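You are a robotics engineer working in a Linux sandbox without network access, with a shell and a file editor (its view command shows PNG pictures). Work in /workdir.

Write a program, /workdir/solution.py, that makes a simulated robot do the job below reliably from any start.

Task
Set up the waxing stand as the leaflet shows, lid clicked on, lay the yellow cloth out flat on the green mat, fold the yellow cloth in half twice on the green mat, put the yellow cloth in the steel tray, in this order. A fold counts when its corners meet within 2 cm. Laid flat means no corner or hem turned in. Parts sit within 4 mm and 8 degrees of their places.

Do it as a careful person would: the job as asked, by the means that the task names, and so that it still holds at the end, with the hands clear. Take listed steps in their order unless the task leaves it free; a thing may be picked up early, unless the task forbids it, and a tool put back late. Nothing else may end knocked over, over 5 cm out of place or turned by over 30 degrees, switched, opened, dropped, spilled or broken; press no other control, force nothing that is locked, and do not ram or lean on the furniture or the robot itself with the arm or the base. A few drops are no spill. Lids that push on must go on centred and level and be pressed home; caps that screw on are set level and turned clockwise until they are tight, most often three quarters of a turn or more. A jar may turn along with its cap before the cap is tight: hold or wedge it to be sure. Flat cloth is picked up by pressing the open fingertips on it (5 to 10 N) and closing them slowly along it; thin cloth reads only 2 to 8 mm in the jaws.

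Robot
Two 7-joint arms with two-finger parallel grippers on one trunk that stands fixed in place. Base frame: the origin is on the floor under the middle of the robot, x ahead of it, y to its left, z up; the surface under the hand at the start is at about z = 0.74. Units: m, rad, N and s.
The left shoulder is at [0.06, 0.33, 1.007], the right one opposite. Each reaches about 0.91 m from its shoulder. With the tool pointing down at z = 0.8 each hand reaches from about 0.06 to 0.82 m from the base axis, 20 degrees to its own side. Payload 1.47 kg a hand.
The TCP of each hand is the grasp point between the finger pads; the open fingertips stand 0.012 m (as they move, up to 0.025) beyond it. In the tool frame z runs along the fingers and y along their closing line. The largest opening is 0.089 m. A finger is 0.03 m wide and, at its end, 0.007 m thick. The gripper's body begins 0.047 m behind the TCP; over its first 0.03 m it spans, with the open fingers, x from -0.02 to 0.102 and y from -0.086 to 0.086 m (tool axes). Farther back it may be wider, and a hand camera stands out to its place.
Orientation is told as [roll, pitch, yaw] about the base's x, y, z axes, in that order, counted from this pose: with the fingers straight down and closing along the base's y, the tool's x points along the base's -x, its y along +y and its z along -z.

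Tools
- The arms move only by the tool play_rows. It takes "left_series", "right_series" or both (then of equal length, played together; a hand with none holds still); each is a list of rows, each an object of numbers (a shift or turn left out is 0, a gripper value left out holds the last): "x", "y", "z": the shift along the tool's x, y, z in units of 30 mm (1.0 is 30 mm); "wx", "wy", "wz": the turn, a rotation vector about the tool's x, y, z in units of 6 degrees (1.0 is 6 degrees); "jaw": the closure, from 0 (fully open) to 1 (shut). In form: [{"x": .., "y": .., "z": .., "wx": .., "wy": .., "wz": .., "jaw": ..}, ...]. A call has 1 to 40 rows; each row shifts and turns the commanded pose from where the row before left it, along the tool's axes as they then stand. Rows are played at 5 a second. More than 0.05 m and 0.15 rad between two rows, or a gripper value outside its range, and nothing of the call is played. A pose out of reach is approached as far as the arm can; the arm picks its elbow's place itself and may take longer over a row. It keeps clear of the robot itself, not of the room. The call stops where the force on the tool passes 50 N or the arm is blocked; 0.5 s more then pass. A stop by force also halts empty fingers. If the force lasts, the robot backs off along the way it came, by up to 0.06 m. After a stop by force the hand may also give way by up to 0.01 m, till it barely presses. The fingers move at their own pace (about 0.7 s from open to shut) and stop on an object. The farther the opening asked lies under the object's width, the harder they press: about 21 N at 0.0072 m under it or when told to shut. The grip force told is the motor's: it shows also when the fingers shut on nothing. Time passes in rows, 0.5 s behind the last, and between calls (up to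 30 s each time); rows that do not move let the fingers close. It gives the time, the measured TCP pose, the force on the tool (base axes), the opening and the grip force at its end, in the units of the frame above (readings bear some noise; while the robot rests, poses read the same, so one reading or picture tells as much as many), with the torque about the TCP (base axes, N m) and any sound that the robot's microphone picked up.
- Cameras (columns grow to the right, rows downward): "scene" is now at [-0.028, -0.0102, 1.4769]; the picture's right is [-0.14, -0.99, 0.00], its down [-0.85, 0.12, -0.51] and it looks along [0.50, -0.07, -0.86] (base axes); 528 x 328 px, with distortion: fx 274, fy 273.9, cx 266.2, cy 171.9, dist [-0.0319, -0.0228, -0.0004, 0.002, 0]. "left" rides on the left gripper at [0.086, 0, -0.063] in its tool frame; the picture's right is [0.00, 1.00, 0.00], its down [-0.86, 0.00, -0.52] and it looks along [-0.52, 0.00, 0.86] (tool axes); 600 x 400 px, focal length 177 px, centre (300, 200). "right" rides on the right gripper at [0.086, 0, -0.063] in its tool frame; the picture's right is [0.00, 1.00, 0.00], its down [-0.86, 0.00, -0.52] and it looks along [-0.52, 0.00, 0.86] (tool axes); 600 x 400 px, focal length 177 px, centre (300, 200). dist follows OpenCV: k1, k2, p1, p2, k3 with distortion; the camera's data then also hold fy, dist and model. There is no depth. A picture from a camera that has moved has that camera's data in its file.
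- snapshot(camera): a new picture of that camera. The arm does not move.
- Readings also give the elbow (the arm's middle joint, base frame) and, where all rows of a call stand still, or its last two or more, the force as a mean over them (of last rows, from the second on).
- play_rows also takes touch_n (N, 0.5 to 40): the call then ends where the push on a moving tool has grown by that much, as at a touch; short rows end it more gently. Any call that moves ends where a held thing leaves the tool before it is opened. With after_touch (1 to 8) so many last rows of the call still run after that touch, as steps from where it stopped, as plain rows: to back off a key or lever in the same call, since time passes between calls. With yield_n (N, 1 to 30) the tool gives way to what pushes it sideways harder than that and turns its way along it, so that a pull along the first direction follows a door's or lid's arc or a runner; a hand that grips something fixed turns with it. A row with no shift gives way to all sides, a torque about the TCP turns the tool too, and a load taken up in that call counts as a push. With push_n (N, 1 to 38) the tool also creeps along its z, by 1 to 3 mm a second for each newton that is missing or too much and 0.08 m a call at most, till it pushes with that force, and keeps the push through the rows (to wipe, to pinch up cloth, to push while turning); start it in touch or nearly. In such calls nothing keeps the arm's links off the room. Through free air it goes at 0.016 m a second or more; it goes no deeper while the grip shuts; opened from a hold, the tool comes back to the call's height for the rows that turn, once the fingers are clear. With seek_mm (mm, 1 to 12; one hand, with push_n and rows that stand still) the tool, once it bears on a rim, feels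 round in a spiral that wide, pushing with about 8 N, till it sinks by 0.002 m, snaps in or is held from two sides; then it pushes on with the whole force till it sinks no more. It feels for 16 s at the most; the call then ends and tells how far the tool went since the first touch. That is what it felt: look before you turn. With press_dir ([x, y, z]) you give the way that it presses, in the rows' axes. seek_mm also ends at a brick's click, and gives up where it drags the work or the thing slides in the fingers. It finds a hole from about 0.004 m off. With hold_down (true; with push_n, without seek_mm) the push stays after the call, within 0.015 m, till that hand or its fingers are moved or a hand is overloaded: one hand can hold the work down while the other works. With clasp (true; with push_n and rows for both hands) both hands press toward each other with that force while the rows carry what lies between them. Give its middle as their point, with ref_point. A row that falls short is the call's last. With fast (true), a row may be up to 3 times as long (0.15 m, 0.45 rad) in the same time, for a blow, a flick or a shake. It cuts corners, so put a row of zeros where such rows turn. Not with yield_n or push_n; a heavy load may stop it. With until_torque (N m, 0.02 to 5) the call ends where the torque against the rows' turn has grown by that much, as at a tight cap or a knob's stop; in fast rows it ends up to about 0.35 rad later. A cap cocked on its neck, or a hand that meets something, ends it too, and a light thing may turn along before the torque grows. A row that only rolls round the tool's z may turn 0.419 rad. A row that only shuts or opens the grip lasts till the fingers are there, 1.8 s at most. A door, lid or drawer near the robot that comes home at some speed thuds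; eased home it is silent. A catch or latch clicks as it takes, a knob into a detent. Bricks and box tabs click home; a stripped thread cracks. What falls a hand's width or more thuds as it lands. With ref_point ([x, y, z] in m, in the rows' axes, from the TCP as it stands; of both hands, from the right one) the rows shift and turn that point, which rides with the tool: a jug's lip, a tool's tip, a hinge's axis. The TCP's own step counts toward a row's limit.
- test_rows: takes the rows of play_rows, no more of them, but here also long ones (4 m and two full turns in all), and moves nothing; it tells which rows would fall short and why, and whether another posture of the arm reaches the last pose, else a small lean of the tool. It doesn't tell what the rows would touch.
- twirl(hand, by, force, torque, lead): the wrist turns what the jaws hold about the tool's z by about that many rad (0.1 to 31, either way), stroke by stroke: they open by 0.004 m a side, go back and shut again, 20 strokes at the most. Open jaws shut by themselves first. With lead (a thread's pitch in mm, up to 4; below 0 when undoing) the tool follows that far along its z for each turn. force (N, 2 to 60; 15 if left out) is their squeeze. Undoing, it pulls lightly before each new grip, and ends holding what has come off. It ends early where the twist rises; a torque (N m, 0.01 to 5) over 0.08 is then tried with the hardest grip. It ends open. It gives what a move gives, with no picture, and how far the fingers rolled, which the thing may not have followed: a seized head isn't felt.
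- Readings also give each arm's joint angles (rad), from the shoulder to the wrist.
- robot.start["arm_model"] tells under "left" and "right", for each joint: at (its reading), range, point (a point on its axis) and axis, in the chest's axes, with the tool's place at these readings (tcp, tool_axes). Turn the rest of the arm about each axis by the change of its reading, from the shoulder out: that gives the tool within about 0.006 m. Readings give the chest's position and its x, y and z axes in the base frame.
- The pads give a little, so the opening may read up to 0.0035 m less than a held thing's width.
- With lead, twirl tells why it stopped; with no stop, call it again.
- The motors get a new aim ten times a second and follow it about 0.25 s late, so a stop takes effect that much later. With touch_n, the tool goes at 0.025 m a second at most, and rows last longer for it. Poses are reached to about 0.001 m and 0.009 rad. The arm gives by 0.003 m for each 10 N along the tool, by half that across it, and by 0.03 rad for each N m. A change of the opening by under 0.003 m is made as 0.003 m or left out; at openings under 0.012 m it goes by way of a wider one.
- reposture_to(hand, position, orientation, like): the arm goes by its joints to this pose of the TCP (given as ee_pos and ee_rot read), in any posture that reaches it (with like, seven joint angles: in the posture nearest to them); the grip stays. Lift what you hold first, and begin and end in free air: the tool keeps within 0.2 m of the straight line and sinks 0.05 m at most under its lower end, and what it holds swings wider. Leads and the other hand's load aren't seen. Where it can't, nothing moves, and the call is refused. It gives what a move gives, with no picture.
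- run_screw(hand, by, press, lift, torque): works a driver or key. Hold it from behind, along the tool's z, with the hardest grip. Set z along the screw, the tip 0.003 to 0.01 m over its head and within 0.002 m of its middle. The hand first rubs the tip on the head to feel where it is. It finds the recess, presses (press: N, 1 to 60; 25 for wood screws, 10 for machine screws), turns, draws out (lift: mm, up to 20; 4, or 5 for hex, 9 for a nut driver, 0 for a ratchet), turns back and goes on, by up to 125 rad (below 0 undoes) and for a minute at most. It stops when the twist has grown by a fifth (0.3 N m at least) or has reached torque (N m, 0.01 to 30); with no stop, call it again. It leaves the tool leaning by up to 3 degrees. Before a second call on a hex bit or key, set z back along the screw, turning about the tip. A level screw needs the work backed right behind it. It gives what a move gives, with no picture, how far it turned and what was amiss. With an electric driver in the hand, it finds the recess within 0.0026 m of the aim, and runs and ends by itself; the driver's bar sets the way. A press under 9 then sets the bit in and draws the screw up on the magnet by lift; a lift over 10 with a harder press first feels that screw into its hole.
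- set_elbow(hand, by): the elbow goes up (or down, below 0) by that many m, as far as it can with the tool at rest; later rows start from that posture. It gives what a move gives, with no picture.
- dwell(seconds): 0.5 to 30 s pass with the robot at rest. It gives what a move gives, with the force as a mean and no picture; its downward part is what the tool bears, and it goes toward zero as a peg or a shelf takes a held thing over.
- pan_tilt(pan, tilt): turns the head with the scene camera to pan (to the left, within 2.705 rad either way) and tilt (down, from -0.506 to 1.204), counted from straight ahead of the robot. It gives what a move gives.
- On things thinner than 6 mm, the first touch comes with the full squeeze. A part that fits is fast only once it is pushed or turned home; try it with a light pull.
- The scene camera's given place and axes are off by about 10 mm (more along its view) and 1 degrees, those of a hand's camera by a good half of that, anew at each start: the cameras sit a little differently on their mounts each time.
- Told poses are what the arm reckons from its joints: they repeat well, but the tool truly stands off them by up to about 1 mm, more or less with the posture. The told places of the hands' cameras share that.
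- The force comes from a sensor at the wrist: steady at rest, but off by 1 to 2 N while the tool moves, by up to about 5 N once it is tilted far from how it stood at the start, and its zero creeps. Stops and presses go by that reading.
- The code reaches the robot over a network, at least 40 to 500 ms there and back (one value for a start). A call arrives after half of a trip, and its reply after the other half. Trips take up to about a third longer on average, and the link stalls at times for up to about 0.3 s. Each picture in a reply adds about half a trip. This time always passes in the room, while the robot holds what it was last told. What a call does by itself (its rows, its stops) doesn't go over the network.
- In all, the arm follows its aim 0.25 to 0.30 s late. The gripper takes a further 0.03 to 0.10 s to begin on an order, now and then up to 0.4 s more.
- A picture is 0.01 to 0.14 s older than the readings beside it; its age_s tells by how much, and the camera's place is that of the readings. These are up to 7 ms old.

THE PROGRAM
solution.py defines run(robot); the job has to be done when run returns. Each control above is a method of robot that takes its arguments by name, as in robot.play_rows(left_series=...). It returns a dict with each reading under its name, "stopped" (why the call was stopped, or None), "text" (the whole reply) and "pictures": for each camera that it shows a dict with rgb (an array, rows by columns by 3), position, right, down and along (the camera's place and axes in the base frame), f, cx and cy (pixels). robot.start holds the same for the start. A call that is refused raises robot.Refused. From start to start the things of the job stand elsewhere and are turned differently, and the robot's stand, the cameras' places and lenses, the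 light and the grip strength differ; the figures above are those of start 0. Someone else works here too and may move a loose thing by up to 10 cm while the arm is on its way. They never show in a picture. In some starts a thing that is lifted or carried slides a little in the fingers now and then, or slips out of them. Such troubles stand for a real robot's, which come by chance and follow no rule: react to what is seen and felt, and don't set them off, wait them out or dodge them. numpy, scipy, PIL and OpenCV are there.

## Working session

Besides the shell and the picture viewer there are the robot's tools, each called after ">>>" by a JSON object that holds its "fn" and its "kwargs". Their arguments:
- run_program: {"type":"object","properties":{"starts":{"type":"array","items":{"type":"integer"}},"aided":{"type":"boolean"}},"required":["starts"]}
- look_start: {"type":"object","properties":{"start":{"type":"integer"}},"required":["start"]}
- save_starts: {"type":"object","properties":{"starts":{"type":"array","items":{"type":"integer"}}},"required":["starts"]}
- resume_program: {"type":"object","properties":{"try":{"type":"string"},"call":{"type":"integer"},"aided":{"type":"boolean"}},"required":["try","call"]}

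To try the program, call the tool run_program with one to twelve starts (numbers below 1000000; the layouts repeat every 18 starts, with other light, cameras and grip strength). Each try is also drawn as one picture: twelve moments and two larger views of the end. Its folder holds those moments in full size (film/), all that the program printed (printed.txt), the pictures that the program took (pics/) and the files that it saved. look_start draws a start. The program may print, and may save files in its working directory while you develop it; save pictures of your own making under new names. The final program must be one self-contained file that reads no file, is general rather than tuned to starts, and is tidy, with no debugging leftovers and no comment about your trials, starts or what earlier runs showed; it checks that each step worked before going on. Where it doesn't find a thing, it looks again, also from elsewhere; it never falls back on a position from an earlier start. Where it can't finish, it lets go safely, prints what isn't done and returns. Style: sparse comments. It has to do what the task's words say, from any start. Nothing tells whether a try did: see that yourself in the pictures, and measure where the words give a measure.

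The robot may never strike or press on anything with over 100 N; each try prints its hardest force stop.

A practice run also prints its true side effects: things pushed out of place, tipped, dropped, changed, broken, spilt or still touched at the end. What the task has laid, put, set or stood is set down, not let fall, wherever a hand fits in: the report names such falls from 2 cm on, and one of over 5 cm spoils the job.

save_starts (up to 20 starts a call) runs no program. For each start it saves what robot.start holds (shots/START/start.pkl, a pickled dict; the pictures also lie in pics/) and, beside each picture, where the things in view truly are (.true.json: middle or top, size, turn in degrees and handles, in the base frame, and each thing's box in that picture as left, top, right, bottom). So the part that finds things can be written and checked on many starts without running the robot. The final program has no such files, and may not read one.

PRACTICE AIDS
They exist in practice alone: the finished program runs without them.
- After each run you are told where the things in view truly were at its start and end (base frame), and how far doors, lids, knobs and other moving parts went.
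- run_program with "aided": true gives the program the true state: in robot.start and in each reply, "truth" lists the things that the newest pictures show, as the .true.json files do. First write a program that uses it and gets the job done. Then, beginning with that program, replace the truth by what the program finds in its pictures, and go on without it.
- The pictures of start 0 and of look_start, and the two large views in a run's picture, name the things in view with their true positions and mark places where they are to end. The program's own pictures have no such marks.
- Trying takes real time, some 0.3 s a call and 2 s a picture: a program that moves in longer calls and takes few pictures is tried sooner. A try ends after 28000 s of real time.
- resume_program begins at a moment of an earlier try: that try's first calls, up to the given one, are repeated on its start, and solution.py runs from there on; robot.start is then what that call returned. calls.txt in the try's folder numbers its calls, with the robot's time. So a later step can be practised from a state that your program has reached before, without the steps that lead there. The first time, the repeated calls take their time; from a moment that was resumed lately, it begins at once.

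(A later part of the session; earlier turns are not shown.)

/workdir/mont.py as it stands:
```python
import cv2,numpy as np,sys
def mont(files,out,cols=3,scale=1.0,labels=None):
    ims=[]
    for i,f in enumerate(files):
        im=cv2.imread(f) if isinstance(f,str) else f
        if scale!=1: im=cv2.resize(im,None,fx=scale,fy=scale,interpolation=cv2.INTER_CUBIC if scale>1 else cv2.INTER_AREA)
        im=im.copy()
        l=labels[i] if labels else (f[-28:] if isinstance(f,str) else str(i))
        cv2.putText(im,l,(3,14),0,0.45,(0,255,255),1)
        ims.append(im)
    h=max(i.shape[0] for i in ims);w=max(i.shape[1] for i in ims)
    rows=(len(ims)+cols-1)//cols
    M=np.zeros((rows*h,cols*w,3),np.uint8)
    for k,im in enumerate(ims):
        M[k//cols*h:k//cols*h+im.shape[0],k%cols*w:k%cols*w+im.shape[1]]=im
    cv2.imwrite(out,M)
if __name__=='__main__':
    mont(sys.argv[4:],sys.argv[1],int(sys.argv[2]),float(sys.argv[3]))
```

```bash
cd /workdir && cat dev/motion.py dev/site.py
```

```text
import copy

import numpy as np
import cv2
from scipy import ndimage
from scipy.optimize import least_squares
from scipy.spatial.transform import Rotation

HANDS = ('left', 'right')
SIDE = {'left': 1, 'right': -1}
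SHOULDER = {h: np.array([0.06, 0.33 * s, 1.007]) for h, s in SIDE.items()}
FINGERS_DOWN = np.diag([-1.0, 1.0, -1.0])
OPENING = 0.089
ARM_SPAN = 0.63
UP = np.array([0.0, 0.0, 1.0])


class Trouble(Exception):
    pass


def rotvec(v):
    return Rotation.from_rotvec(v).as_matrix()


def heading(a):
    return np.array([np.cos(a), np.sin(a)])


def bearing(v):
    return float(np.arctan2(v[1], v[0]))


def wrap(a, period=2 * np.pi):
    return (a + period / 2) % period - period / 2


def unit(v):
    return np.asarray(v, float) / max(np.linalg.norm(v), 1e-9)


def at(xy, z):
    return np.array([xy[0], xy[1], z], float)


def jaw_for(width):
    return float(np.clip(1 - width / OPENING, 0, 1))


def fingertip(width):
    """How far the fingertips stand beyond the TCP."""
    return 0.012 + 0.013 * np.sqrt(max(0.0, 1 - (width / OPENING) ** 2))


def hand_boxes(width):
    """The gripper as boxes in the tool frame, each by two opposite corners; the first six are in its camera's view."""
    pad, tip = width / 2, fingertip(width)
    half = np.array([[(-0.015, pad, tip - 0.04), (0.015, pad + 0.008, tip)],
                     [(-0.016, pad, tip - 0.065), (0.016, pad + 0.021, tip - 0.038)],
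                     [(-0.02, pad * 0.8, -0.06), (0.02, 0.052 + 0.4 * width, tip - 0.056)]])
    rest = [[(-0.04, -0.056, -0.3), (0.04, 0.056, -0.045)], [(0.03, -0.025, -0.1), (0.115, 0.025, -0.052)],
            [(-0.06, -0.03, -0.12), (0, 0.03, -0.075)]]
    return np.sort(np.concatenate([half, half * [1, -1, 1], rest]), axis=1)


def box_corners(box):
    return np.array(np.meshgrid(*box.T)).reshape(3, -1).T


def hand_points(pose, width):
    """Points along the edges of the gripper's boxes."""
    points = []
    for box in hand_boxes(width):
        corners = box_corners(box)
        for i, j in zip(*np.nonzero(np.triu((corners[:, None] != corners).sum(-1) == 1))):
            points += list(np.linspace(corners[i], corners[j], 2 + int(np.linalg.norm(corners[i] - corners[j]) / 0.03)))
    return np.unique(points, axis=0) @ pose.R.T + pose.p


def clearance(pose, width, points):
    """The least distance of the gripper from a cloud of points."""
    local = ((points - pose.p) @ pose.R)[:, None]
    boxes = hand_boxes(width)
    outside = np.maximum(boxes[:, 0] - local, local - boxes[:, 1])
    return float(np.min(np.linalg.norm(np.maximum(outside, 0), axis=-1) + np.minimum(outside.max(-1), 0)))


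class Pose:
    """Place of the TCP, yaw (not wrapped) and lean: the way the fingers point off the plumb line, in rad."""

    def __init__(self, p, yaw, lean=(0.0, 0.0)):
        self.p, self.yaw, self.lean = np.array(p, float), float(yaw), np.array(lean, float)

    @property
    def R(self):
        return rotvec([self.lean[1], -self.lean[0], 0]) @ rotvec([0, 0, self.yaw]) @ FINGERS_DOWN

    @staticmethod
    def of(p, R, near):
        z = R[:, 2]
        lean = unit(z[:2]) * np.arccos(np.clip(-z[2], -1, 1))
        flat = rotvec([-lean[1], lean[0], 0]) @ R @ FINGERS_DOWN
        return Pose(p, near + wrap(bearing(flat[:2, 0]) - near), lean)

    def shifted(self, d):
        return Pose(self.p + d, self.yaw, self.lean)

    def raised(self, z):
        return Pose(at(self.p, z), self.yaw, self.lean)

    def toward(self, other, t):
        return Pose(self.p + t * (other.p - self.p), self.yaw + t * (other.yaw - self.yaw),
                    self.lean + t * (other.lean - self.lean))


def azimuth(hand, p):
    return bearing(np.asarray(p)[:2] - SHOULDER[hand][:2])


def stretch(hand, pose):
    """Distance from shoulder to wrist that the pose takes."""
    z = pose.R[:, 2]
    a = pose.p - 0.247 * z - SHOULDER[hand]
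    along = a @ z
    return float(np.hypot(along, np.linalg.norm(a - along * z) - 0.076))


def wrist_room(hand, p, yaw):
    """How far the last joint stays from its ends, in rad."""
    return np.pi - 0.09 - abs(SIDE[hand] * (yaw - azimuth(hand, p)) - np.pi)


def reaching(hand, p, yaw, way=None, most=0.9):
    """The pose at p that leans no more than the reach needs."""
    way = heading(azimuth(hand, p)) if way is None else way
    for lean in np.arange(0, most + 0.01, 0.02):
        pose = Pose(p, yaw, lean * way)
        if stretch(hand, pose) <= ARM_SPAN:
            break
    return pose


class Body:
    """Moves the arms and keeps the newest readings."""

    def __init__(self, robot):
        self.robot = robot
        self.state = dict(robot.start)
        self.aim = {h: self.pose(h) for h in HANDS}
        self.snaps = 0

    def call(self, name, **args):
        reply = getattr(self.robot, name)(**args)
        self.state.update({k: v for k, v in reply.items() if k != 'pictures'})
        self.snaps += any(line.startswith('heard') and ('snap' in line or 'click' in line)
                          for line in reply['text'].splitlines())
        return reply

    def pose(self, hand):
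        p = np.array(self.state[hand + '_ee_pos'])
        R = Rotation.from_euler('xyz', self.state[hand + '_ee_rot']).as_matrix() @ FINGERS_DOWN
        near = azimuth(hand, p) + SIDE[hand] * (self.state[hand + '_joint angles'][6] + np.pi)
        return Pose.of(p, R, near)

    def width(self, hand):
        return self.state[hand + '_gripper_width']

    def force(self, hand):
        return np.array(self.state[hand + '_force'])

    @staticmethod
    def rows_through(poses):
        rows = []
        for a, b in zip(poses, poses[1:]):
            shift = a.R.T @ (b.p - a.p) / 0.03
            turn = Rotation.from_matrix(a.R.T @ b.R).as_rotvec() / np.radians(6)
            rows.append(dict(zip(('x', 'y', 'z', 'wx', 'wy', 'wz'), map(float, (*shift, *turn)))))
        return rows

    def steps(self, routes, step):
        tracks = {h: [self.aim[h]] for h in routes}
        for leg in zip(*routes.values()):
            legs = {h: (tracks[h][-1], b) for h, b in zip(routes, leg)}
            n = max(max(np.linalg.norm(b.p - a.p) / step,
                        np.hypot(b.yaw - a.yaw, np.linalg.norm(b.lean - a.lean)) / 0.135)
                    for a, b in legs.values())
            n = max(1, int(np.ceil(n - 1e-6)))
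            for h, (a, b) in legs.items():
                tracks[h] += [a.toward(b, (i + 1) / n) for i in range(n)]
        return tracks

    def follow(self, routes, step=0.045, jaw=None, rest=0, **options):
        """Takes the hands through their lists of poses; tells whether they got to the end."""
        tracks = self.steps(routes, step)
        for track in tracks.values():
            track += [track[-1]] * rest
        count = len(next(iter(tracks.values()))) - 1
        for i in range(0, count, 40):
            series = {}
            for h, track in tracks.items():
                rows = series[h + '_series'] = self.rows_through(track[i:i + 41])
                closure = jaw.get(h) if isinstance(jaw, dict) else jaw
                if closure is not None:
                    rows[0]['jaw'] = float(closure)
            reply = self.call('play_rows', **series, **options)
            arrived = not reply['stopped']
            for h, track in tracks.items():
                goal, now = track[min(i + 40, count)], self.pose(h)
                near = np.linalg.norm(now.p - goal.p) < 0.004 and np.linalg.norm(now.R - goal.R) < 0.06
                self.aim[h] = goal if near and not reply['stopped'] else now
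                arrived = arrived and near
            if not arrived:
                return False
        return True

    def go(self, hand, *poses, **options):
        return self.follow({hand: poses}, **options)

    def grip(self, hands, closures, **options):
        rows = [{'jaw': float(c)} for c in closures]
        reply = self.call('play_rows', **{h + '_series': rows for h in hands}, **options)
        if 'push_n' in options:
            self.aim.update({h: self.pose(h) for h in hands})
        return reply


MAT = Shape(rectangle(MAT_SIDE, MAT_SIDE), MAT_TOP, 'green', 0.15, cell=0.007, yaws=(-0.8, 0.8))
PLATE = Shape(rectangle(0.25, 0.1), 0.748, 'bright', 0.3, cell=0.004)
LEAFLET = Shape(rectangle(0.03, 0.42), 0.745, 'bright', 0.4, cell=0.005, sides=(1, 2, 3), yaws=(-0.7, 0.7))
TRAY = Shape(rectangle(0.218, 0.218), 0.765, 'pale', 0.11, cell=0.003, yaws=(-np.pi / 4, np.pi / 4))
TRAY.cues = [('pale', (-0.5, 1, -0.5))]
CAMERA = np.array([0.086, 0, -0.063])
PARK = {h: Pose([0.34, 0.42 * s, 1.06], 2.6 * s) for h, s in SIDE.items()}


def prism(outline, place, low, high):
    points = along_outline(outline, 0.008)[0]
    heights = np.linspace(low, high, int((high - low) / 0.012) + 2)
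    return placed(np.concatenate([level(points, z) for z in heights]), place)


def strain(hand, pose):
    """What a pose costs the arm; infinite out of reach."""
    span = stretch(hand, pose)
    if not 0.135 < span < ARM_SPAN or wrist_room(hand, pose.p, pose.yaw) < 0.12:
        return np.inf
    return 40 * max(0, 0.19 - span) + 20 * max(0, span - 0.6) + 2.5 * np.linalg.norm(pose.lean)


def own_yaw(hand, p, yaw):
    """The same yaw, counted as the hand's last joint can take it."""
    middle = azimuth(hand, p) + SIDE[hand] * np.pi
    return middle + wrap(yaw - middle)


def drawn_in(hand, pose):
    while stretch(hand, pose) > ARM_SPAN:
        pose = pose.shifted(at(-0.005 * heading(azimuth(hand, pose.p)), 0))
    return pose


class Site:
    """What is known of the table, and moves that keep clear of it."""

    def __init__(self, body):
        self.body = body
        self.mounts = {}
        self.obstacles = {}
        self.mat = self.leaflet = None

    def cloud(self, but=()):
        return np.concatenate([[[0, 0, 0]]] + [c for name, c in self.obstacles.items() if name not in but])

    def room(self, pose, width, cloud):
        corners = np.concatenate([box_corners(box) for box in hand_boxes(width)[[1, 2, 4, 5, 6, 7, 8]]])
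        near = cloud[np.linalg.norm(cloud - pose.p + 0.1 * pose.R[:, 2], axis=1) < 0.25]
        above = np.min(corners @ pose.R[2]) + pose.p[2] - TABLE
        return min(above, clearance(pose, width, near)) if len(near) else above

    def other_hand(self, hand):
        other = HANDS[hand == 'left']
        pose = self.body.aim[other]
        wrist = pose.p - 0.27 * pose.R[:, 2]
        arm = np.linspace(wrist, self.body.state[other + '_elbow'], 8)[:, None] + 0.06 * np.r_[np.eye(3), -np.eye(3)]
        return np.r_[hand_points(pose, self.body.width(other)), arm.reshape(-1, 3)]

    def route(self, hand, goal, floor, width, but=()):
        """The lowest clear way up, across and down."""
        here, cloud = self.body.aim[hand], np.r_[self.cloud(but), self.other_hand(hand)]
        options = []
        for rise in np.arange(0, 0.2, 0.03):
            a, b = (drawn_in(hand, p.raised(max(p.p[2], floor + rise))) for p in (here, goal))
            for share in (0.5, 0.0, 1.0):
                middle = a.toward(b, share)
                middle = drawn_in(hand, Pose((a.p + b.p) / 2, middle.yaw, middle.lean))
                poses = [p.toward(q, t) for p, q in ((a, middle), (middle, b)) for t in np.linspace(0, 1, 7)]
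                room = min(self.room(p, width, cloud) for p in poses)
                sound = all(stretch(hand, p) > 0.135 and wrist_room(hand, p.p, p.yaw) > 0 for p in poses)
                options.append((min(room, 0.02) - (not sound), -len(options), [a, middle, b, goal]))
                if options[-1][0] >= 0.02:
                    return options[-1][2]
        return max(options)[2]

    def tuck(self, hand):
        elbow = np.array(self.body.state[hand + '_elbow'])[:2] - SHOULDER[hand][:2]
        if abs(elbow @ heading(azimuth(hand, self.body.aim[hand].p) + np.pi / 2)) > 0.07:
            self.body.call('set_elbow', hand=hand, by=0.2)

    def travel(self, hand, goal, floor=0.86, jaw=None, but=(), **options):
        body = self.body
        width = body.width(hand) if jaw is None else max(body.width(hand), OPENING * (1 - jaw))
        self.tuck(hand)
        arrived = body.go(hand, *self.route(hand, goal, floor, width, but), jaw=jaw, rest=2, **options)
        self.tuck(hand)
        return arrived

    def park(self, *hands):
        for hand in hands:
            self.travel(hand, PARK[hand], floor=0.95)

    def look(self, camera):
        view = View(self.body.call('snapshot', camera=camera)['pictures'][camera], self.mounts.get(camera, np.zeros(6)))
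        if camera in HANDS:
            pose = self.body.pose(camera)
            for box in [*hand_boxes(self.body.width(camera))[:6], np.array([(-0.03, -0.056, -0.056), (0.032, 0.056, -0.045)])]:
                view.hide(box_corners(box) @ pose.R.T + pose.p)
        return view

    def viewpoint(self, hand, point, yaw=None, lean=None, behind=0.0):
        """A pose that brings the hand's camera to the point or as near to it as may be."""
        cloud, way = np.r_[self.cloud(), self.other_hand(hand)], heading(azimuth(hand, point))
        wish = self.body.aim[hand].yaw if yaw is None else own_yaw(hand, point, yaw)
        options = []
        for turn in np.arange(-3, 3.1, 0.25):
            for tilt in [0 * way, 0.2 * way, 0.4 * way] if lean is None else [lean]:
                for back in (0, 0.02, 0.05, 0.1, 0.15, 0.2, 0.3, -0.05, -0.1):
                    pose = Pose(point, wish + turn, tilt)
                    pose = pose.shifted(at(-back * way, 0) - pose.R @ (CAMERA - [behind, 0, 0]))
                    cost = strain(hand, pose) + 25 * abs(back) + abs(turn) * (0.3 if yaw is None else 4)
                    options.append((cost, len(options), pose))
        for cost, _, pose in sorted(options):
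            if np.isfinite(cost) and self.room(pose, OPENING, cloud) > 0.02:
                return pose
        raise Trouble('found no place to look from')

    def look_from(self, hand, point, yaw=None, lean=None, jaw=None, behind=0.0):
        self.travel(hand, self.viewpoint(hand, point, yaw, lean, behind), jaw=jaw)
        return self.look(hand)

    def find_mat(self):
        self.body.follow({h: [self.body.aim[h].raised(max(1.03, self.body.aim[h].p[2]))] for h in HANDS}, jaw=1)
        self.park(*HANDS)
        for head in (None, (0, 1.0), (0.4, 0.9), (-0.4, 0.9), (0, 0.7)):
            if head:
                self.body.call('pan_tilt', pan=head[0], tilt=head[1])
            view = self.look('scene')
            for place in MAT.search([view], (0.25, -0.5), (0.85, 0.5)):
                self.mat, share = MAT.fit([view], place)
                if share > 0.4:
                    return
        raise Trouble('the green mat is not to be seen')

    def calibrate(self, camera, views):
        """Finds how a camera really sits, from the mat's edges in its pictures."""
        x = np.r_[np.zeros(6), self.mat]
        doubt = np.r_[[0.02] * 3, [0.01] * 3, [0.02, 0.02, 0.05] if camera in HANDS else [1e-5] * 3]

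        def misfit(y, seen):
            for view in views:
                view.set_mount(y[:6])
            return np.r_[MAT.misfit(views, seen, y[6:]), (y - np.r_[np.zeros(6), self.mat]) / doubt]

        for reach in (25, 8, 3, 2):
            seen = [MAT.sightings(view, x[6:], reach, all_sides=True) for view in views]
            x = least_squares(misfit, x, loss='cauchy', f_scale=reach / 6, x_scale=doubt, args=(seen,)).x
            off = misfit(x, seen)[:-9]
        if np.sum(np.abs(off) < 1) < 100 * len(views):
            return False
        self.mounts[camera], self.mat = x[:6], x[6:]
        return True

    def study_mat(self, hand):
        side, views = SIDE[hand], []
        for attempt in range(2):
            for ahead, aside, height, yaw, lean in ((0.05, 0.2, 0.28, 3.1, 0), (0.05, -0.05, 0.2, 3.1, 0),
                                                    (-0.1, -0.1, 0.25, 1.6, 0), (0.0, -0.05, 0.25, 1.6, 0.4),
                                                    (-0.1, 0.1, 0.3, 0.3, 0)):
                point = at(self.mat[:2] + [ahead, side * aside], TABLE + height + 0.03 * attempt)
                views.append(self.look_from(hand, point, side * yaw, np.array([0, -side * lean]), jaw=1))
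            if self.calibrate(hand, views):
                return views
        raise Trouble(f'the {hand} camera does not show the mat clearly')

    def note_leaflet(self, views):
        for place in LEAFLET.search(views, self.mat[:2] + [0.1, -0.3], self.mat[:2] + [0.45, 0.7]):
            across, up = np.meshgrid(np.linspace(-0.22, 0.22, 23), np.linspace(0, 1, 18))
            sheet = np.stack([0.193 * up - 0.018, across, TABLE + 0.268 * up], -1).reshape(-1, 3)
            self.leaflet, self.obstacles['leaflet'] = place, placed(sheet, place)

    def behind_leaflet(self, xy):
        if self.leaflet is None:
            return np.zeros(xy.shape[:-1], bool)
        ahead, aside = np.moveaxis(turned(xy - self.leaflet[:2], -self.leaflet[2]), -1, 0)
        return (ahead > -0.02) & (np.abs(aside) < 0.21 + 0.2 * ahead)
```

```bash
cd /workdir && for s in 8 9 13; do echo == $s; grep -A40 'hanging 0.29' runs/096_start$s/log.txt | cut -c1-260; done; cat brief.sh st.sh lg.sh
```

```text
== 8
 139.0 #67 hanging 0.292 room 0.03 -0.3 [(0.2), (0.3), (0.7)]
 139.0 #67    TRUE  [[0.673, -0.172, 1.0], [0.673, 0.146, 1.002], [0.684, 0.131, 0.761], [0.712, -0.155, 0.766]] open 0.08 top 1.037 d01 12 23 30 02 13 [318, 242, 287, 238, 386, 384]
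 145.5 #70 laid
 145.5 #70    TRUE  [[0.432, -0.171, 0.775], [0.427, 0.146, 0.776], [0.679, 0.133, 0.745], [0.684, -0.175, 0.743]] open 0.79 top 0.812 d01 12 23 30 02 13 [317, 254, 308, 254, 393, 413]
 149.7 #72 lean 0.65
 149.7 #73    TRUE landed [[0.38, -0.17, 0.744], [0.381, 0.144, 0.744], [0.65, 0.135, 0.745], [0.65, -0.176, 0.744]] open 0.85 top 0.767 d01 12 23 30 02 13 [314, 269, 311, 270, 407, 418]
 154.0 #75    TRUE down [[0.376, -0.17, 0.744], [0.377, 0.144, 0.744], [0.642, 0.14, 0.745], [0.641, -0.175, 0.744]] open 0.84 top 0.757 d01 12 23 30 02 13 [314, 265, 315, 265, 408, 414]
 156.1 #76   imbalance [-0.12  0.99] [(8.4), (6.9)]
 157.7 #77   imbalance [-0.42  0.66] [(8.8), (7.9)]
 159.8 #78   imbalance [0.12 0.14] [(10.4), (8.4)]
 162.0 #79    TRUE opened [[0.346, -0.169, 0.745], [0.341, 0.143, 0.744], [0.642, 0.14, 0.745], [0.641, -0.176, 0.744]] open 0.92 top 0.757 d01 12 23 30 02 13 [312, 301, 316, 295, 428, 438]
 165.2 #81    >> play_rows ['stopped in row 2 (right hand): the held thing left the tool; the commanded pose is now the measured one']
 167.9 #84 survey 0.939 True blunt [6. 2. 7. 6.] sides [312. 296. 312. 293.]
 167.9 #84    TRUE  [[0.324, -0.171, 0.744], [0.323, 0.144, 0.744], [0.622, 0.14, 0.745], [0.621, -0.175, 0.744]] open 0.93 top 0.757 d01 12 23 30 02 13 [315, 299, 315, 297, 431, 437]
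 167.9 #84 STAGE open_up open 0.93 [315, 299, 315, 297, 431, 437] xy  z [0, 0, 1, 0]
 167.9 #84 smooth [ 0.3284 -0.0123] 0.022
 175.3 #87   imbalance [0.48] [(7.3)]
 176.9 #88   imbalance [0.03] [(9.2)]
 187.3 #95 survey 0.957 True blunt [6. 2. 5. 5.] sides [312. 296. 313. 293.]
 187.3 #95    TRUE  [[0.324, -0.172, 0.744], [0.322, 0.145, 0.744], [0.622, 0.14, 0.745], [0.621, -0.175, 0.744]] open 0.95 top 0.756 d01 12 23 30 02 13 [317, 300, 315, 297, 431, 438]
 187.3 #95 STAGE smooth open 0.95 [317, 300, 315, 297, 431, 438] xy  z [0, 0, 1, 0]
== 9
 176.6 #84 hanging 0.292 room 0.028 -0.2 [(0.1), (0.1), (0.2)]
 176.6 #84    TRUE  [[0.22, 0.021, 0.774], [0.243, 0.039, 1.019], [0.236, -0.27, 1.016], [0.22, -0.274, 0.778]] open 0.09 top 1.052 d01 12 23 30 02 13 [247, 309, 239, 295, 379, 396]
 181.8 #87 laid
 181.8 #87    TRUE  [[0.227, 0.023, 0.746], [0.481, 0.041, 0.778], [0.473, -0.269, 0.774], [0.226, -0.277, 0.744]] open 0.78 top 0.811 d01 12 23 30 02 13 [257, 310, 249, 300, 383, 409]
 184.4 #88    elbow right -0.16 play_rows
 190.3 #93 lean 0.65
 190.3 #94    TRUE landed [[0.25, 0.032, 0.746], [0.523, 0.042, 0.744], [0.525, -0.268, 0.744], [0.25, -0.273, 0.744]] open 0.85 top 0.767 d01 12 23 30 02 13 [273, 310, 275, 305, 407, 417]
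 194.1 #96    TRUE down [[0.25, 0.032, 0.746], [0.525, 0.04, 0.745], [0.526, -0.269, 0.744], [0.25, -0.273, 0.744]] open 0.86 top 0.764 d01 12 23 30 02 13 [275, 309, 276, 305, 408, 417]
 196.1 #97   imbalance [ 0.69 -1.  ] [(8.0), (7.6)]
 197.5 #98   imbalance [ 0.5  -0.22] [(7.4), (7.3)]
 198.9 #99   imbalance [ 0.2  -0.34] [(8.5), (7.4)]
 200.3 #100   imbalance [-0.05  0.01] [(8.3), (7.0)]
 202.3 #101    TRUE opened [[0.25, 0.032, 0.746], [0.555, 0.039, 0.744], [0.555, -0.269, 0.743], [0.25, -0.273, 0.744]] open 0.92 top 0.764 d01 12 23 30 02 13 [305, 308, 305, 305, 429, 436]
 205.3 #103    >> play_rows ['stopped in row 2 (left hand): the held thing left the tool; the commanded pose is now the measured one']
 207.7 #106 survey 0.961 True blunt [ 9. 12.  3.  3.] sides [308. 307. 309. 307.]
 207.7 #106    TRUE  [[0.258, 0.036, 0.746], [0.568, 0.038, 0.745], [0.568, -0.27, 0.744], [0.258, -0.275, 0.744]] open 0.94 top 0.762 d01 12 23 30 02 13 [310, 308, 310, 311, 436, 441]
 207.7 #106 STAGE open_up open 0.94 [310, 308, 310, 311, 436, 441] xy  z [2, 1, 0, 0]
 207.7 #106 smooth [ 0.5546 -0.1143] 0.0165
 214.3 #109   imbalance [-0.52] [(7.9)]
 215.7 #110   imbalance [-0.18] [(8.5)]
 225.2 #117 survey 0.968 True blunt [ 9. 11.  3.  4.] sides [304. 309. 309. 308.]
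 225.2 #117    TRUE  [[0.258, 0.036, 0.746], [0.569, 0.037, 0.745], [0.569, -0.268, 0.744], [0.258, -0.275, 0.744]] open 0.95 top 0.758 d01 12 23 30 02 13 [311, 305, 311, 311, 435, 441]
 225.2 #117 STAGE smooth open 0.95 [311, 305, 311, 311, 435, 441] xy  z [2, 1, 0, 0]
== 13
 174.1 #76 hanging 0.291 room 0.027 -0.1 [(0.0), (-0.1), (0.2)]
 174.1 #76    TRUE  [[0.223, -0.094, 0.769], [0.238, -0.058, 1.031], [0.24, -0.373, 1.014], [0.213, -0.376, 0.778]] open 0.08 top 1.054 d01 12 23 30 02 13 [265, 315, 238, 282, 372, 407]
 179.7 #79 laid
 179.7 #79    TRUE  [[0.237, -0.09, 0.754], [0.475, -0.057, 0.789], [0.478, -0.373, 0.772], [0.223, -0.379, 0.744]] open 0.77 top 0.812 d01 12 23 30 02 13 [243, 316, 257, 290, 372, 411]
 182.1 #80    elbow right 0.14 play_rows
 185.2 #82 lean 0.65
 185.2 #83    TRUE landed [[0.242, -0.088, 0.754], [0.512, -0.058, 0.751], [0.526, -0.372, 0.744], [0.25, -0.381, 0.744]] open 0.86 top 0.765 d01 12 23 30 02 13 [272, 314, 276, 293, 402, 416]
 190.1 #86    TRUE down [[0.246, -0.084, 0.753], [0.51, -0.059, 0.744], [0.525, -0.372, 0.744], [0.254, -0.382, 0.744]] open 0.84 top 0.764 d01 12 23 30 02 13 [265, 313, 271, 298, 401, 412]
 192.7 #87   imbalance [ 0.32 -0.97] [(8.9), (7.2)]
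 194.2 #88   imbalance [ 0.08 -0.43] [(7.2), (7.6)]
 195.7 #89   imbalance [0.36 0.34] [(8.2), (9.5)]
 197.2 #90   imbalance [0.45 0.37] [(8.3), (7.6)]
 198.6 #91   imbalance [ 0.06 -0.57] [(7.7), (7.9)]
 202.2 #93    TRUE opened [[0.248, -0.083, 0.753], [0.542, -0.058, 0.743], [0.551, -0.373, 0.743], [0.254, -0.382, 0.744]] open 0.93 top 0.756 d01 12 23 30 02 13 [295, 315, 297, 299, 420, 433]
 205.4 #95    >> play_rows ['stopped in row 2 (right hand): the held thing left the tool; the commanded pose is now the measured one']
 207.9 #98 survey 0.962 True blunt [8. 3. 6. 4.] sides [316. 298. 299. 307.]
 207.9 #98    TRUE  [[0.266, -0.073, 0.753], [0.563, -0.056, 0.744], [0.57, -0.373, 0.744], [0.26, -0.371, 0.744]] open 0.95 top 0.757 d01 12 23 30 02 13 [298, 317, 310, 298, 427, 437]
 207.9 #98 STAGE open_up open 0.95 [298, 317, 310, 298, 427, 437] xy  z [9, 0, 0, 0]
 207.9 #98 smooth [ 0.5671 -0.2158] 0.0096
 214.9 #101   imbalance [-0.61] [(7.7)]
 216.4 #102   imbalance [0.09] [(7.8)]
 227.6 #109 survey 0.97 True blunt [8. 3. 6. 4.] sides [316. 298. 299. 306.]
 227.6 #109    TRUE  [[0.266, -0.073, 0.753], [0.564, -0.056, 0.744], [0.57, -0.373, 0.744], [0.26, -0.371, 0.744]] open 0.96 top 0.756 d01 12 23 30 02 13 [299, 317, 310, 298, 427, 438]
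 227.6 #109 STAGE smooth open 0.96 [299, 317, 310, 298, 427, 438] xy  z [9, 0, 0, 0]
#!/bin/bash
cd /workdir; for d in $(ls -d runs/$1_start* | sort -V); do echo "== $d"; grep -E 'STAGE|CRASH|Error|Trouble|Slipped|Refused|lifted|trail | tip |hanging|>>|too close|lengths' $d/log.txt | sed -E 's/STAGE /\n   * /; s/^ *[0-9.]+ //; s/ xy  z.*//; s/,//g; s/tip \[.*\] (True|False) \[/tip \1 [/; s/ room.*//; s/#[0-9]+ (lifted|tip|hanging)/\1/; s/0\.00([0-9])/\1/g' | cut -c1-130 | tr '\n' ';' | sed 's/;   \*/\n   */g'; echo; done
#!/bin/bash
cd /workdir; for d in $(ls -d runs/$1_start* | sort -V); do echo "== $d"; grep -E 'STAGE|CRASH|Error|Trouble|Slipped|Refused' $d/log.txt | sed -E 's/STAGE //; s/^ *[0-9.]+ //; s/ xy  z.*//; s/,//g' | cut -c1-170; done
#!/bin/bash
# lg.sh rundir [full]
if [ -n "$2" ]; then sed -E 's/d01 12 23 30 02 13//' $1/log.txt | cut -c1-250; else sed -E 's/TRUE +[a-z]* ?\[\[.*\]\]/T/; s/d01 12 23 30 02 13//' $1/log.txt | cut -c1-200; fi
```

```bash
cd /workdir && cat tv.py kite.py; python3 tv.py 6 0.75 0.13 tip 0 096_{0,1,2,3,8,9,10,11,12,13,15,17}; cp v/a.png v/b.png; python3 tv.py 6 0.75 0.13 tip -1 096_{0,1,2,3,8,9,10,11,12,13,15,17}; python3 -c "
import cv2,numpy as np
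a=cv2.imread('v/a.png');b=cv2.imread('v/b.png');cv2.imwrite('v/a.png',np.vstack([b,a]))"
```

```text
import sys,glob,cv2,pickle,re,numpy as np
from mont import mont
from sv import *
# tv.py cols scale half word k run... : the picture before the k-th log line that begins with word, laid flat round the logged point
cols,scale,half,word,k=int(sys.argv[1]),float(sys.argv[2]),float(sys.argv[3]),sys.argv[4],int(sys.argv[5])
ims=[];names=[]
for a in sys.argv[6:]:
  for d in sorted(glob.glob('runs/'+(a.replace('_','_start') if '_' in a else a+'_*')),key=lambda s:int(s.split('start')[1])):
    S=pickle.load(open(d+'/site.pkl','rb'))
    L=[l for l in open(d+'/log.txt') if re.match(r'\s*[\d.]+ #\d+ '+word+' ',l)]
    if len(L)<=k or len(L)<-k: continue
    l=L[k]; call=int(l.split()[1][1:]); xy=np.array([float(v) for v in re.findall(r"\[([^\]]*)\]",l)[int(word=="heap")].split()[:2]])
    calls=[c.split() for c in open(d+'/calls.txt')]; calls=[c for c in calls if c[0].isdigit()]
    total=int(re.findall(r'#(\d+)',open(d+'/log.txt').read())[-1]); 
    off=int(re.search(r'first (\d+)',open(d+'/resumed.txt').read()).group(1)) if glob.glob(d+'/resumed.txt') else 0
    f=flat(d,call+off,1)[0]; cam=f.split('_')[-1][:-4]; v=View(pic(f),S['mounts'].get(cam,np.zeros(6)))
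    plan=Plan(xy-half,xy+half,0.0007)
    im=np.nan_to_num(np.stack([plan.of(v,np.ascontiguousarray(v.rgb[...,i]),0.745) for i in (2,1,0)],-1))[::-1,::-1]
    im=np.ascontiguousarray(np.clip(im*220/np.percentile(im,97),0,255).astype(np.uint8))
    px=lambda p:tuple(int(v) for v in np.rint((xy+half-np.array(p[:2]))/0.0007)[::-1])
    A=open(d+'/log.txt').read().split('\n'); i=A.index(l.rstrip('\n'))
    T=[re.search(r'TRUE.*?(\[\[.*?\]\])',x) for x in A[:i]]; T=[t for t in T if t]
    if T:
        for n,c in enumerate(eval(T[-1].group(1))): cv2.circle(im,px(c),3,(0,0,255),-1); cv2.putText(im,str(n),px(c),0,0.6,(255,255,255),1)
    V=[np.array([float(v) for v in g.split()]) for g in re.findall(r"\[([^\]]*)\]",l)]
    if word=='tip' and len(V)==3:
        for s_ in (-1,1):
            c=V[0]+(0.032+s_*0.0235)*V[1]+0.014*V[2]; cv2.line(im,px(c-0.015*V[2]),px(c+0.015*V[2]),(255,0,0),2)
    ims.append(im);names.append(d[5:])
mont(ims,'v/a.png',cols,scale,names)
import re,glob,sys,numpy as np
np.set_printoptions(linewidth=200)
for d in sorted(sum([glob.glob(f'runs/{r}_start*') for r in sys.argv[1:]],[]),key=lambda s:(s[:8],int(s.split('start')[1]))):
    L=open(d+'/log.txt').read().split('\n'); print(d[5:]); n=0
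    T=lambda i: np.array(eval(re.search(r'(\[\[.*?\]\])',L[i+1]).group(1)))
    for i,l in enumerate(L):
        if 'STAGE' in l: break
        if ' heap ' in l: V=[np.array([float(v) for v in g.split()]) for g in re.findall(r"\[([^\]]*)\]",l)]; tr=V[0][2]; inw=np.arctan2(V[2][1],V[2][0])
        if ' trail ' in l:
            y0,y=map(float,l.split()[-2:])
            if not n: first=y0
            n+=1
        try:
            if ' trailed' in l:
                o=T(i); r=((o-o[1])*1000).round().astype(int); print('   trail twist',round(y-(first+np.pi/2-inw)+2*np.pi,2),'c0',r[0],'c2',r[2],'c3',r[3])
            if ' hanging 0.3' in l or (' laid' in l and n>0):
                o=T(i); r=((o-(o[1]+o[3])/2)*1000).round().astype(int); print('     ',l.split()[2],'c0',r[0],'c2',r[2],'c1',r[1])
                if 'laid' in l: n=-99
        except Exception as e: print(e)Traceback (most recent call last):
  File "/workdir/tv.py", line 25, in <module>
    V=[np.array([float(v) for v in g.split()]) for g in re.findall(r"\[([^\]]*)\]",l)]
                 ~~~~~^^^
ValueError: could not convert string to float: '84,'
Traceback (most recent call last):
  File "/workdir/tv.py", line 25, in <module>
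    V=[np.array([float(v) for v in g.split()]) for g in re.findall(r"\[([^\]]*)\]",l)]
                 ~~~~~^^^
ValueError: could not convert string to float: '148,'
```

View /workdir/v/a.png

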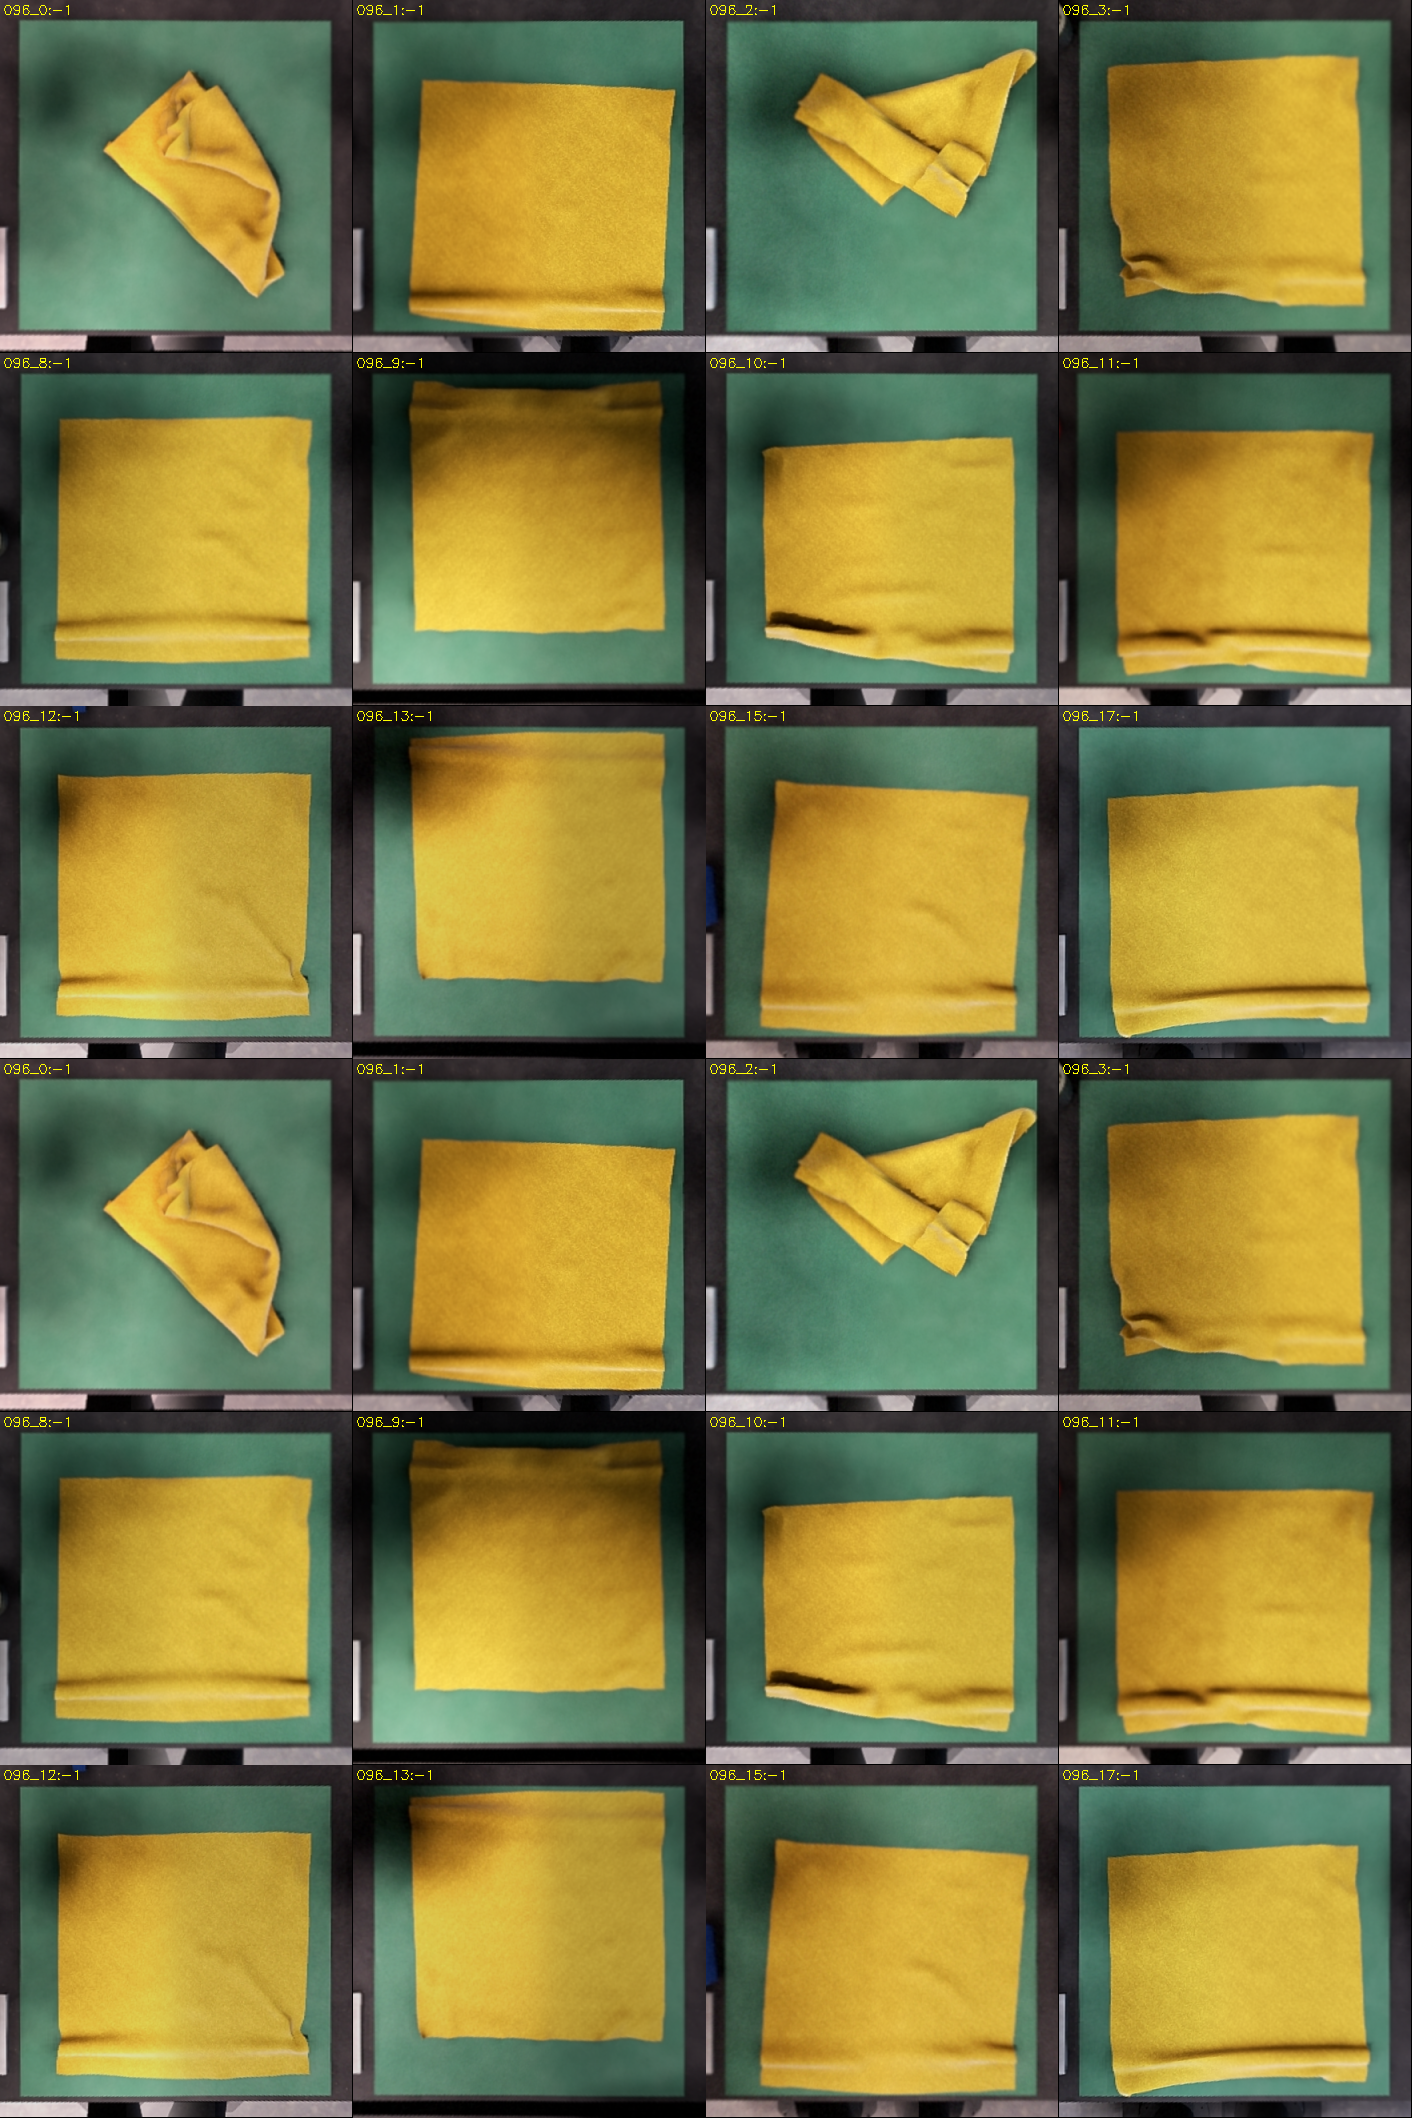

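```bash
cd /workdir && sed -i 's/V=\[np.array(\[float(v) for v in g.split()\]) for g in re.findall(r"\\\[(\[^\\\]\]\*)\\\]",l)\]/V=[np.array([float(v) for v in g.replace(","," ").split()]) for g in re.findall(r"\\[([^\\]]*)\\]",l)]/; s/len(V)==3/len(V)>=3/' tv.py && grep -n 'V=' tv.py; python3 tv.py 6 0.62 0.13 tip 0 096_{0,1,2,3,8,9,10,11,12,13,15,17}; cp v/a.png v/b.png; python3 tv.py 6 0.62 0.13 tip -1 096_{0,1,2,3,8,9,10,11,12,13,15,17}; python3 -c "
import cv2,numpy as np
a=cv2.imread('v/a.png');b=cv2.imread('v/b.png');cv2.imwrite('v/a.png',np.vstack([b,a]))"; sed -i 's/g.split()/g.replace(","," ").split()/' kite.py;  python3 kite.py 096
```

```text
25:    V=[np.array([float(v) for v in g.replace(","," ").split()]) for g in re.findall(r"\[([^\]]*)\]",l)]
096_start0
096_start1
096_start2
096_start3
096_start8
096_start9
096_start10
096_start11
096_start12
096_start13
096_start15
096_start17
```

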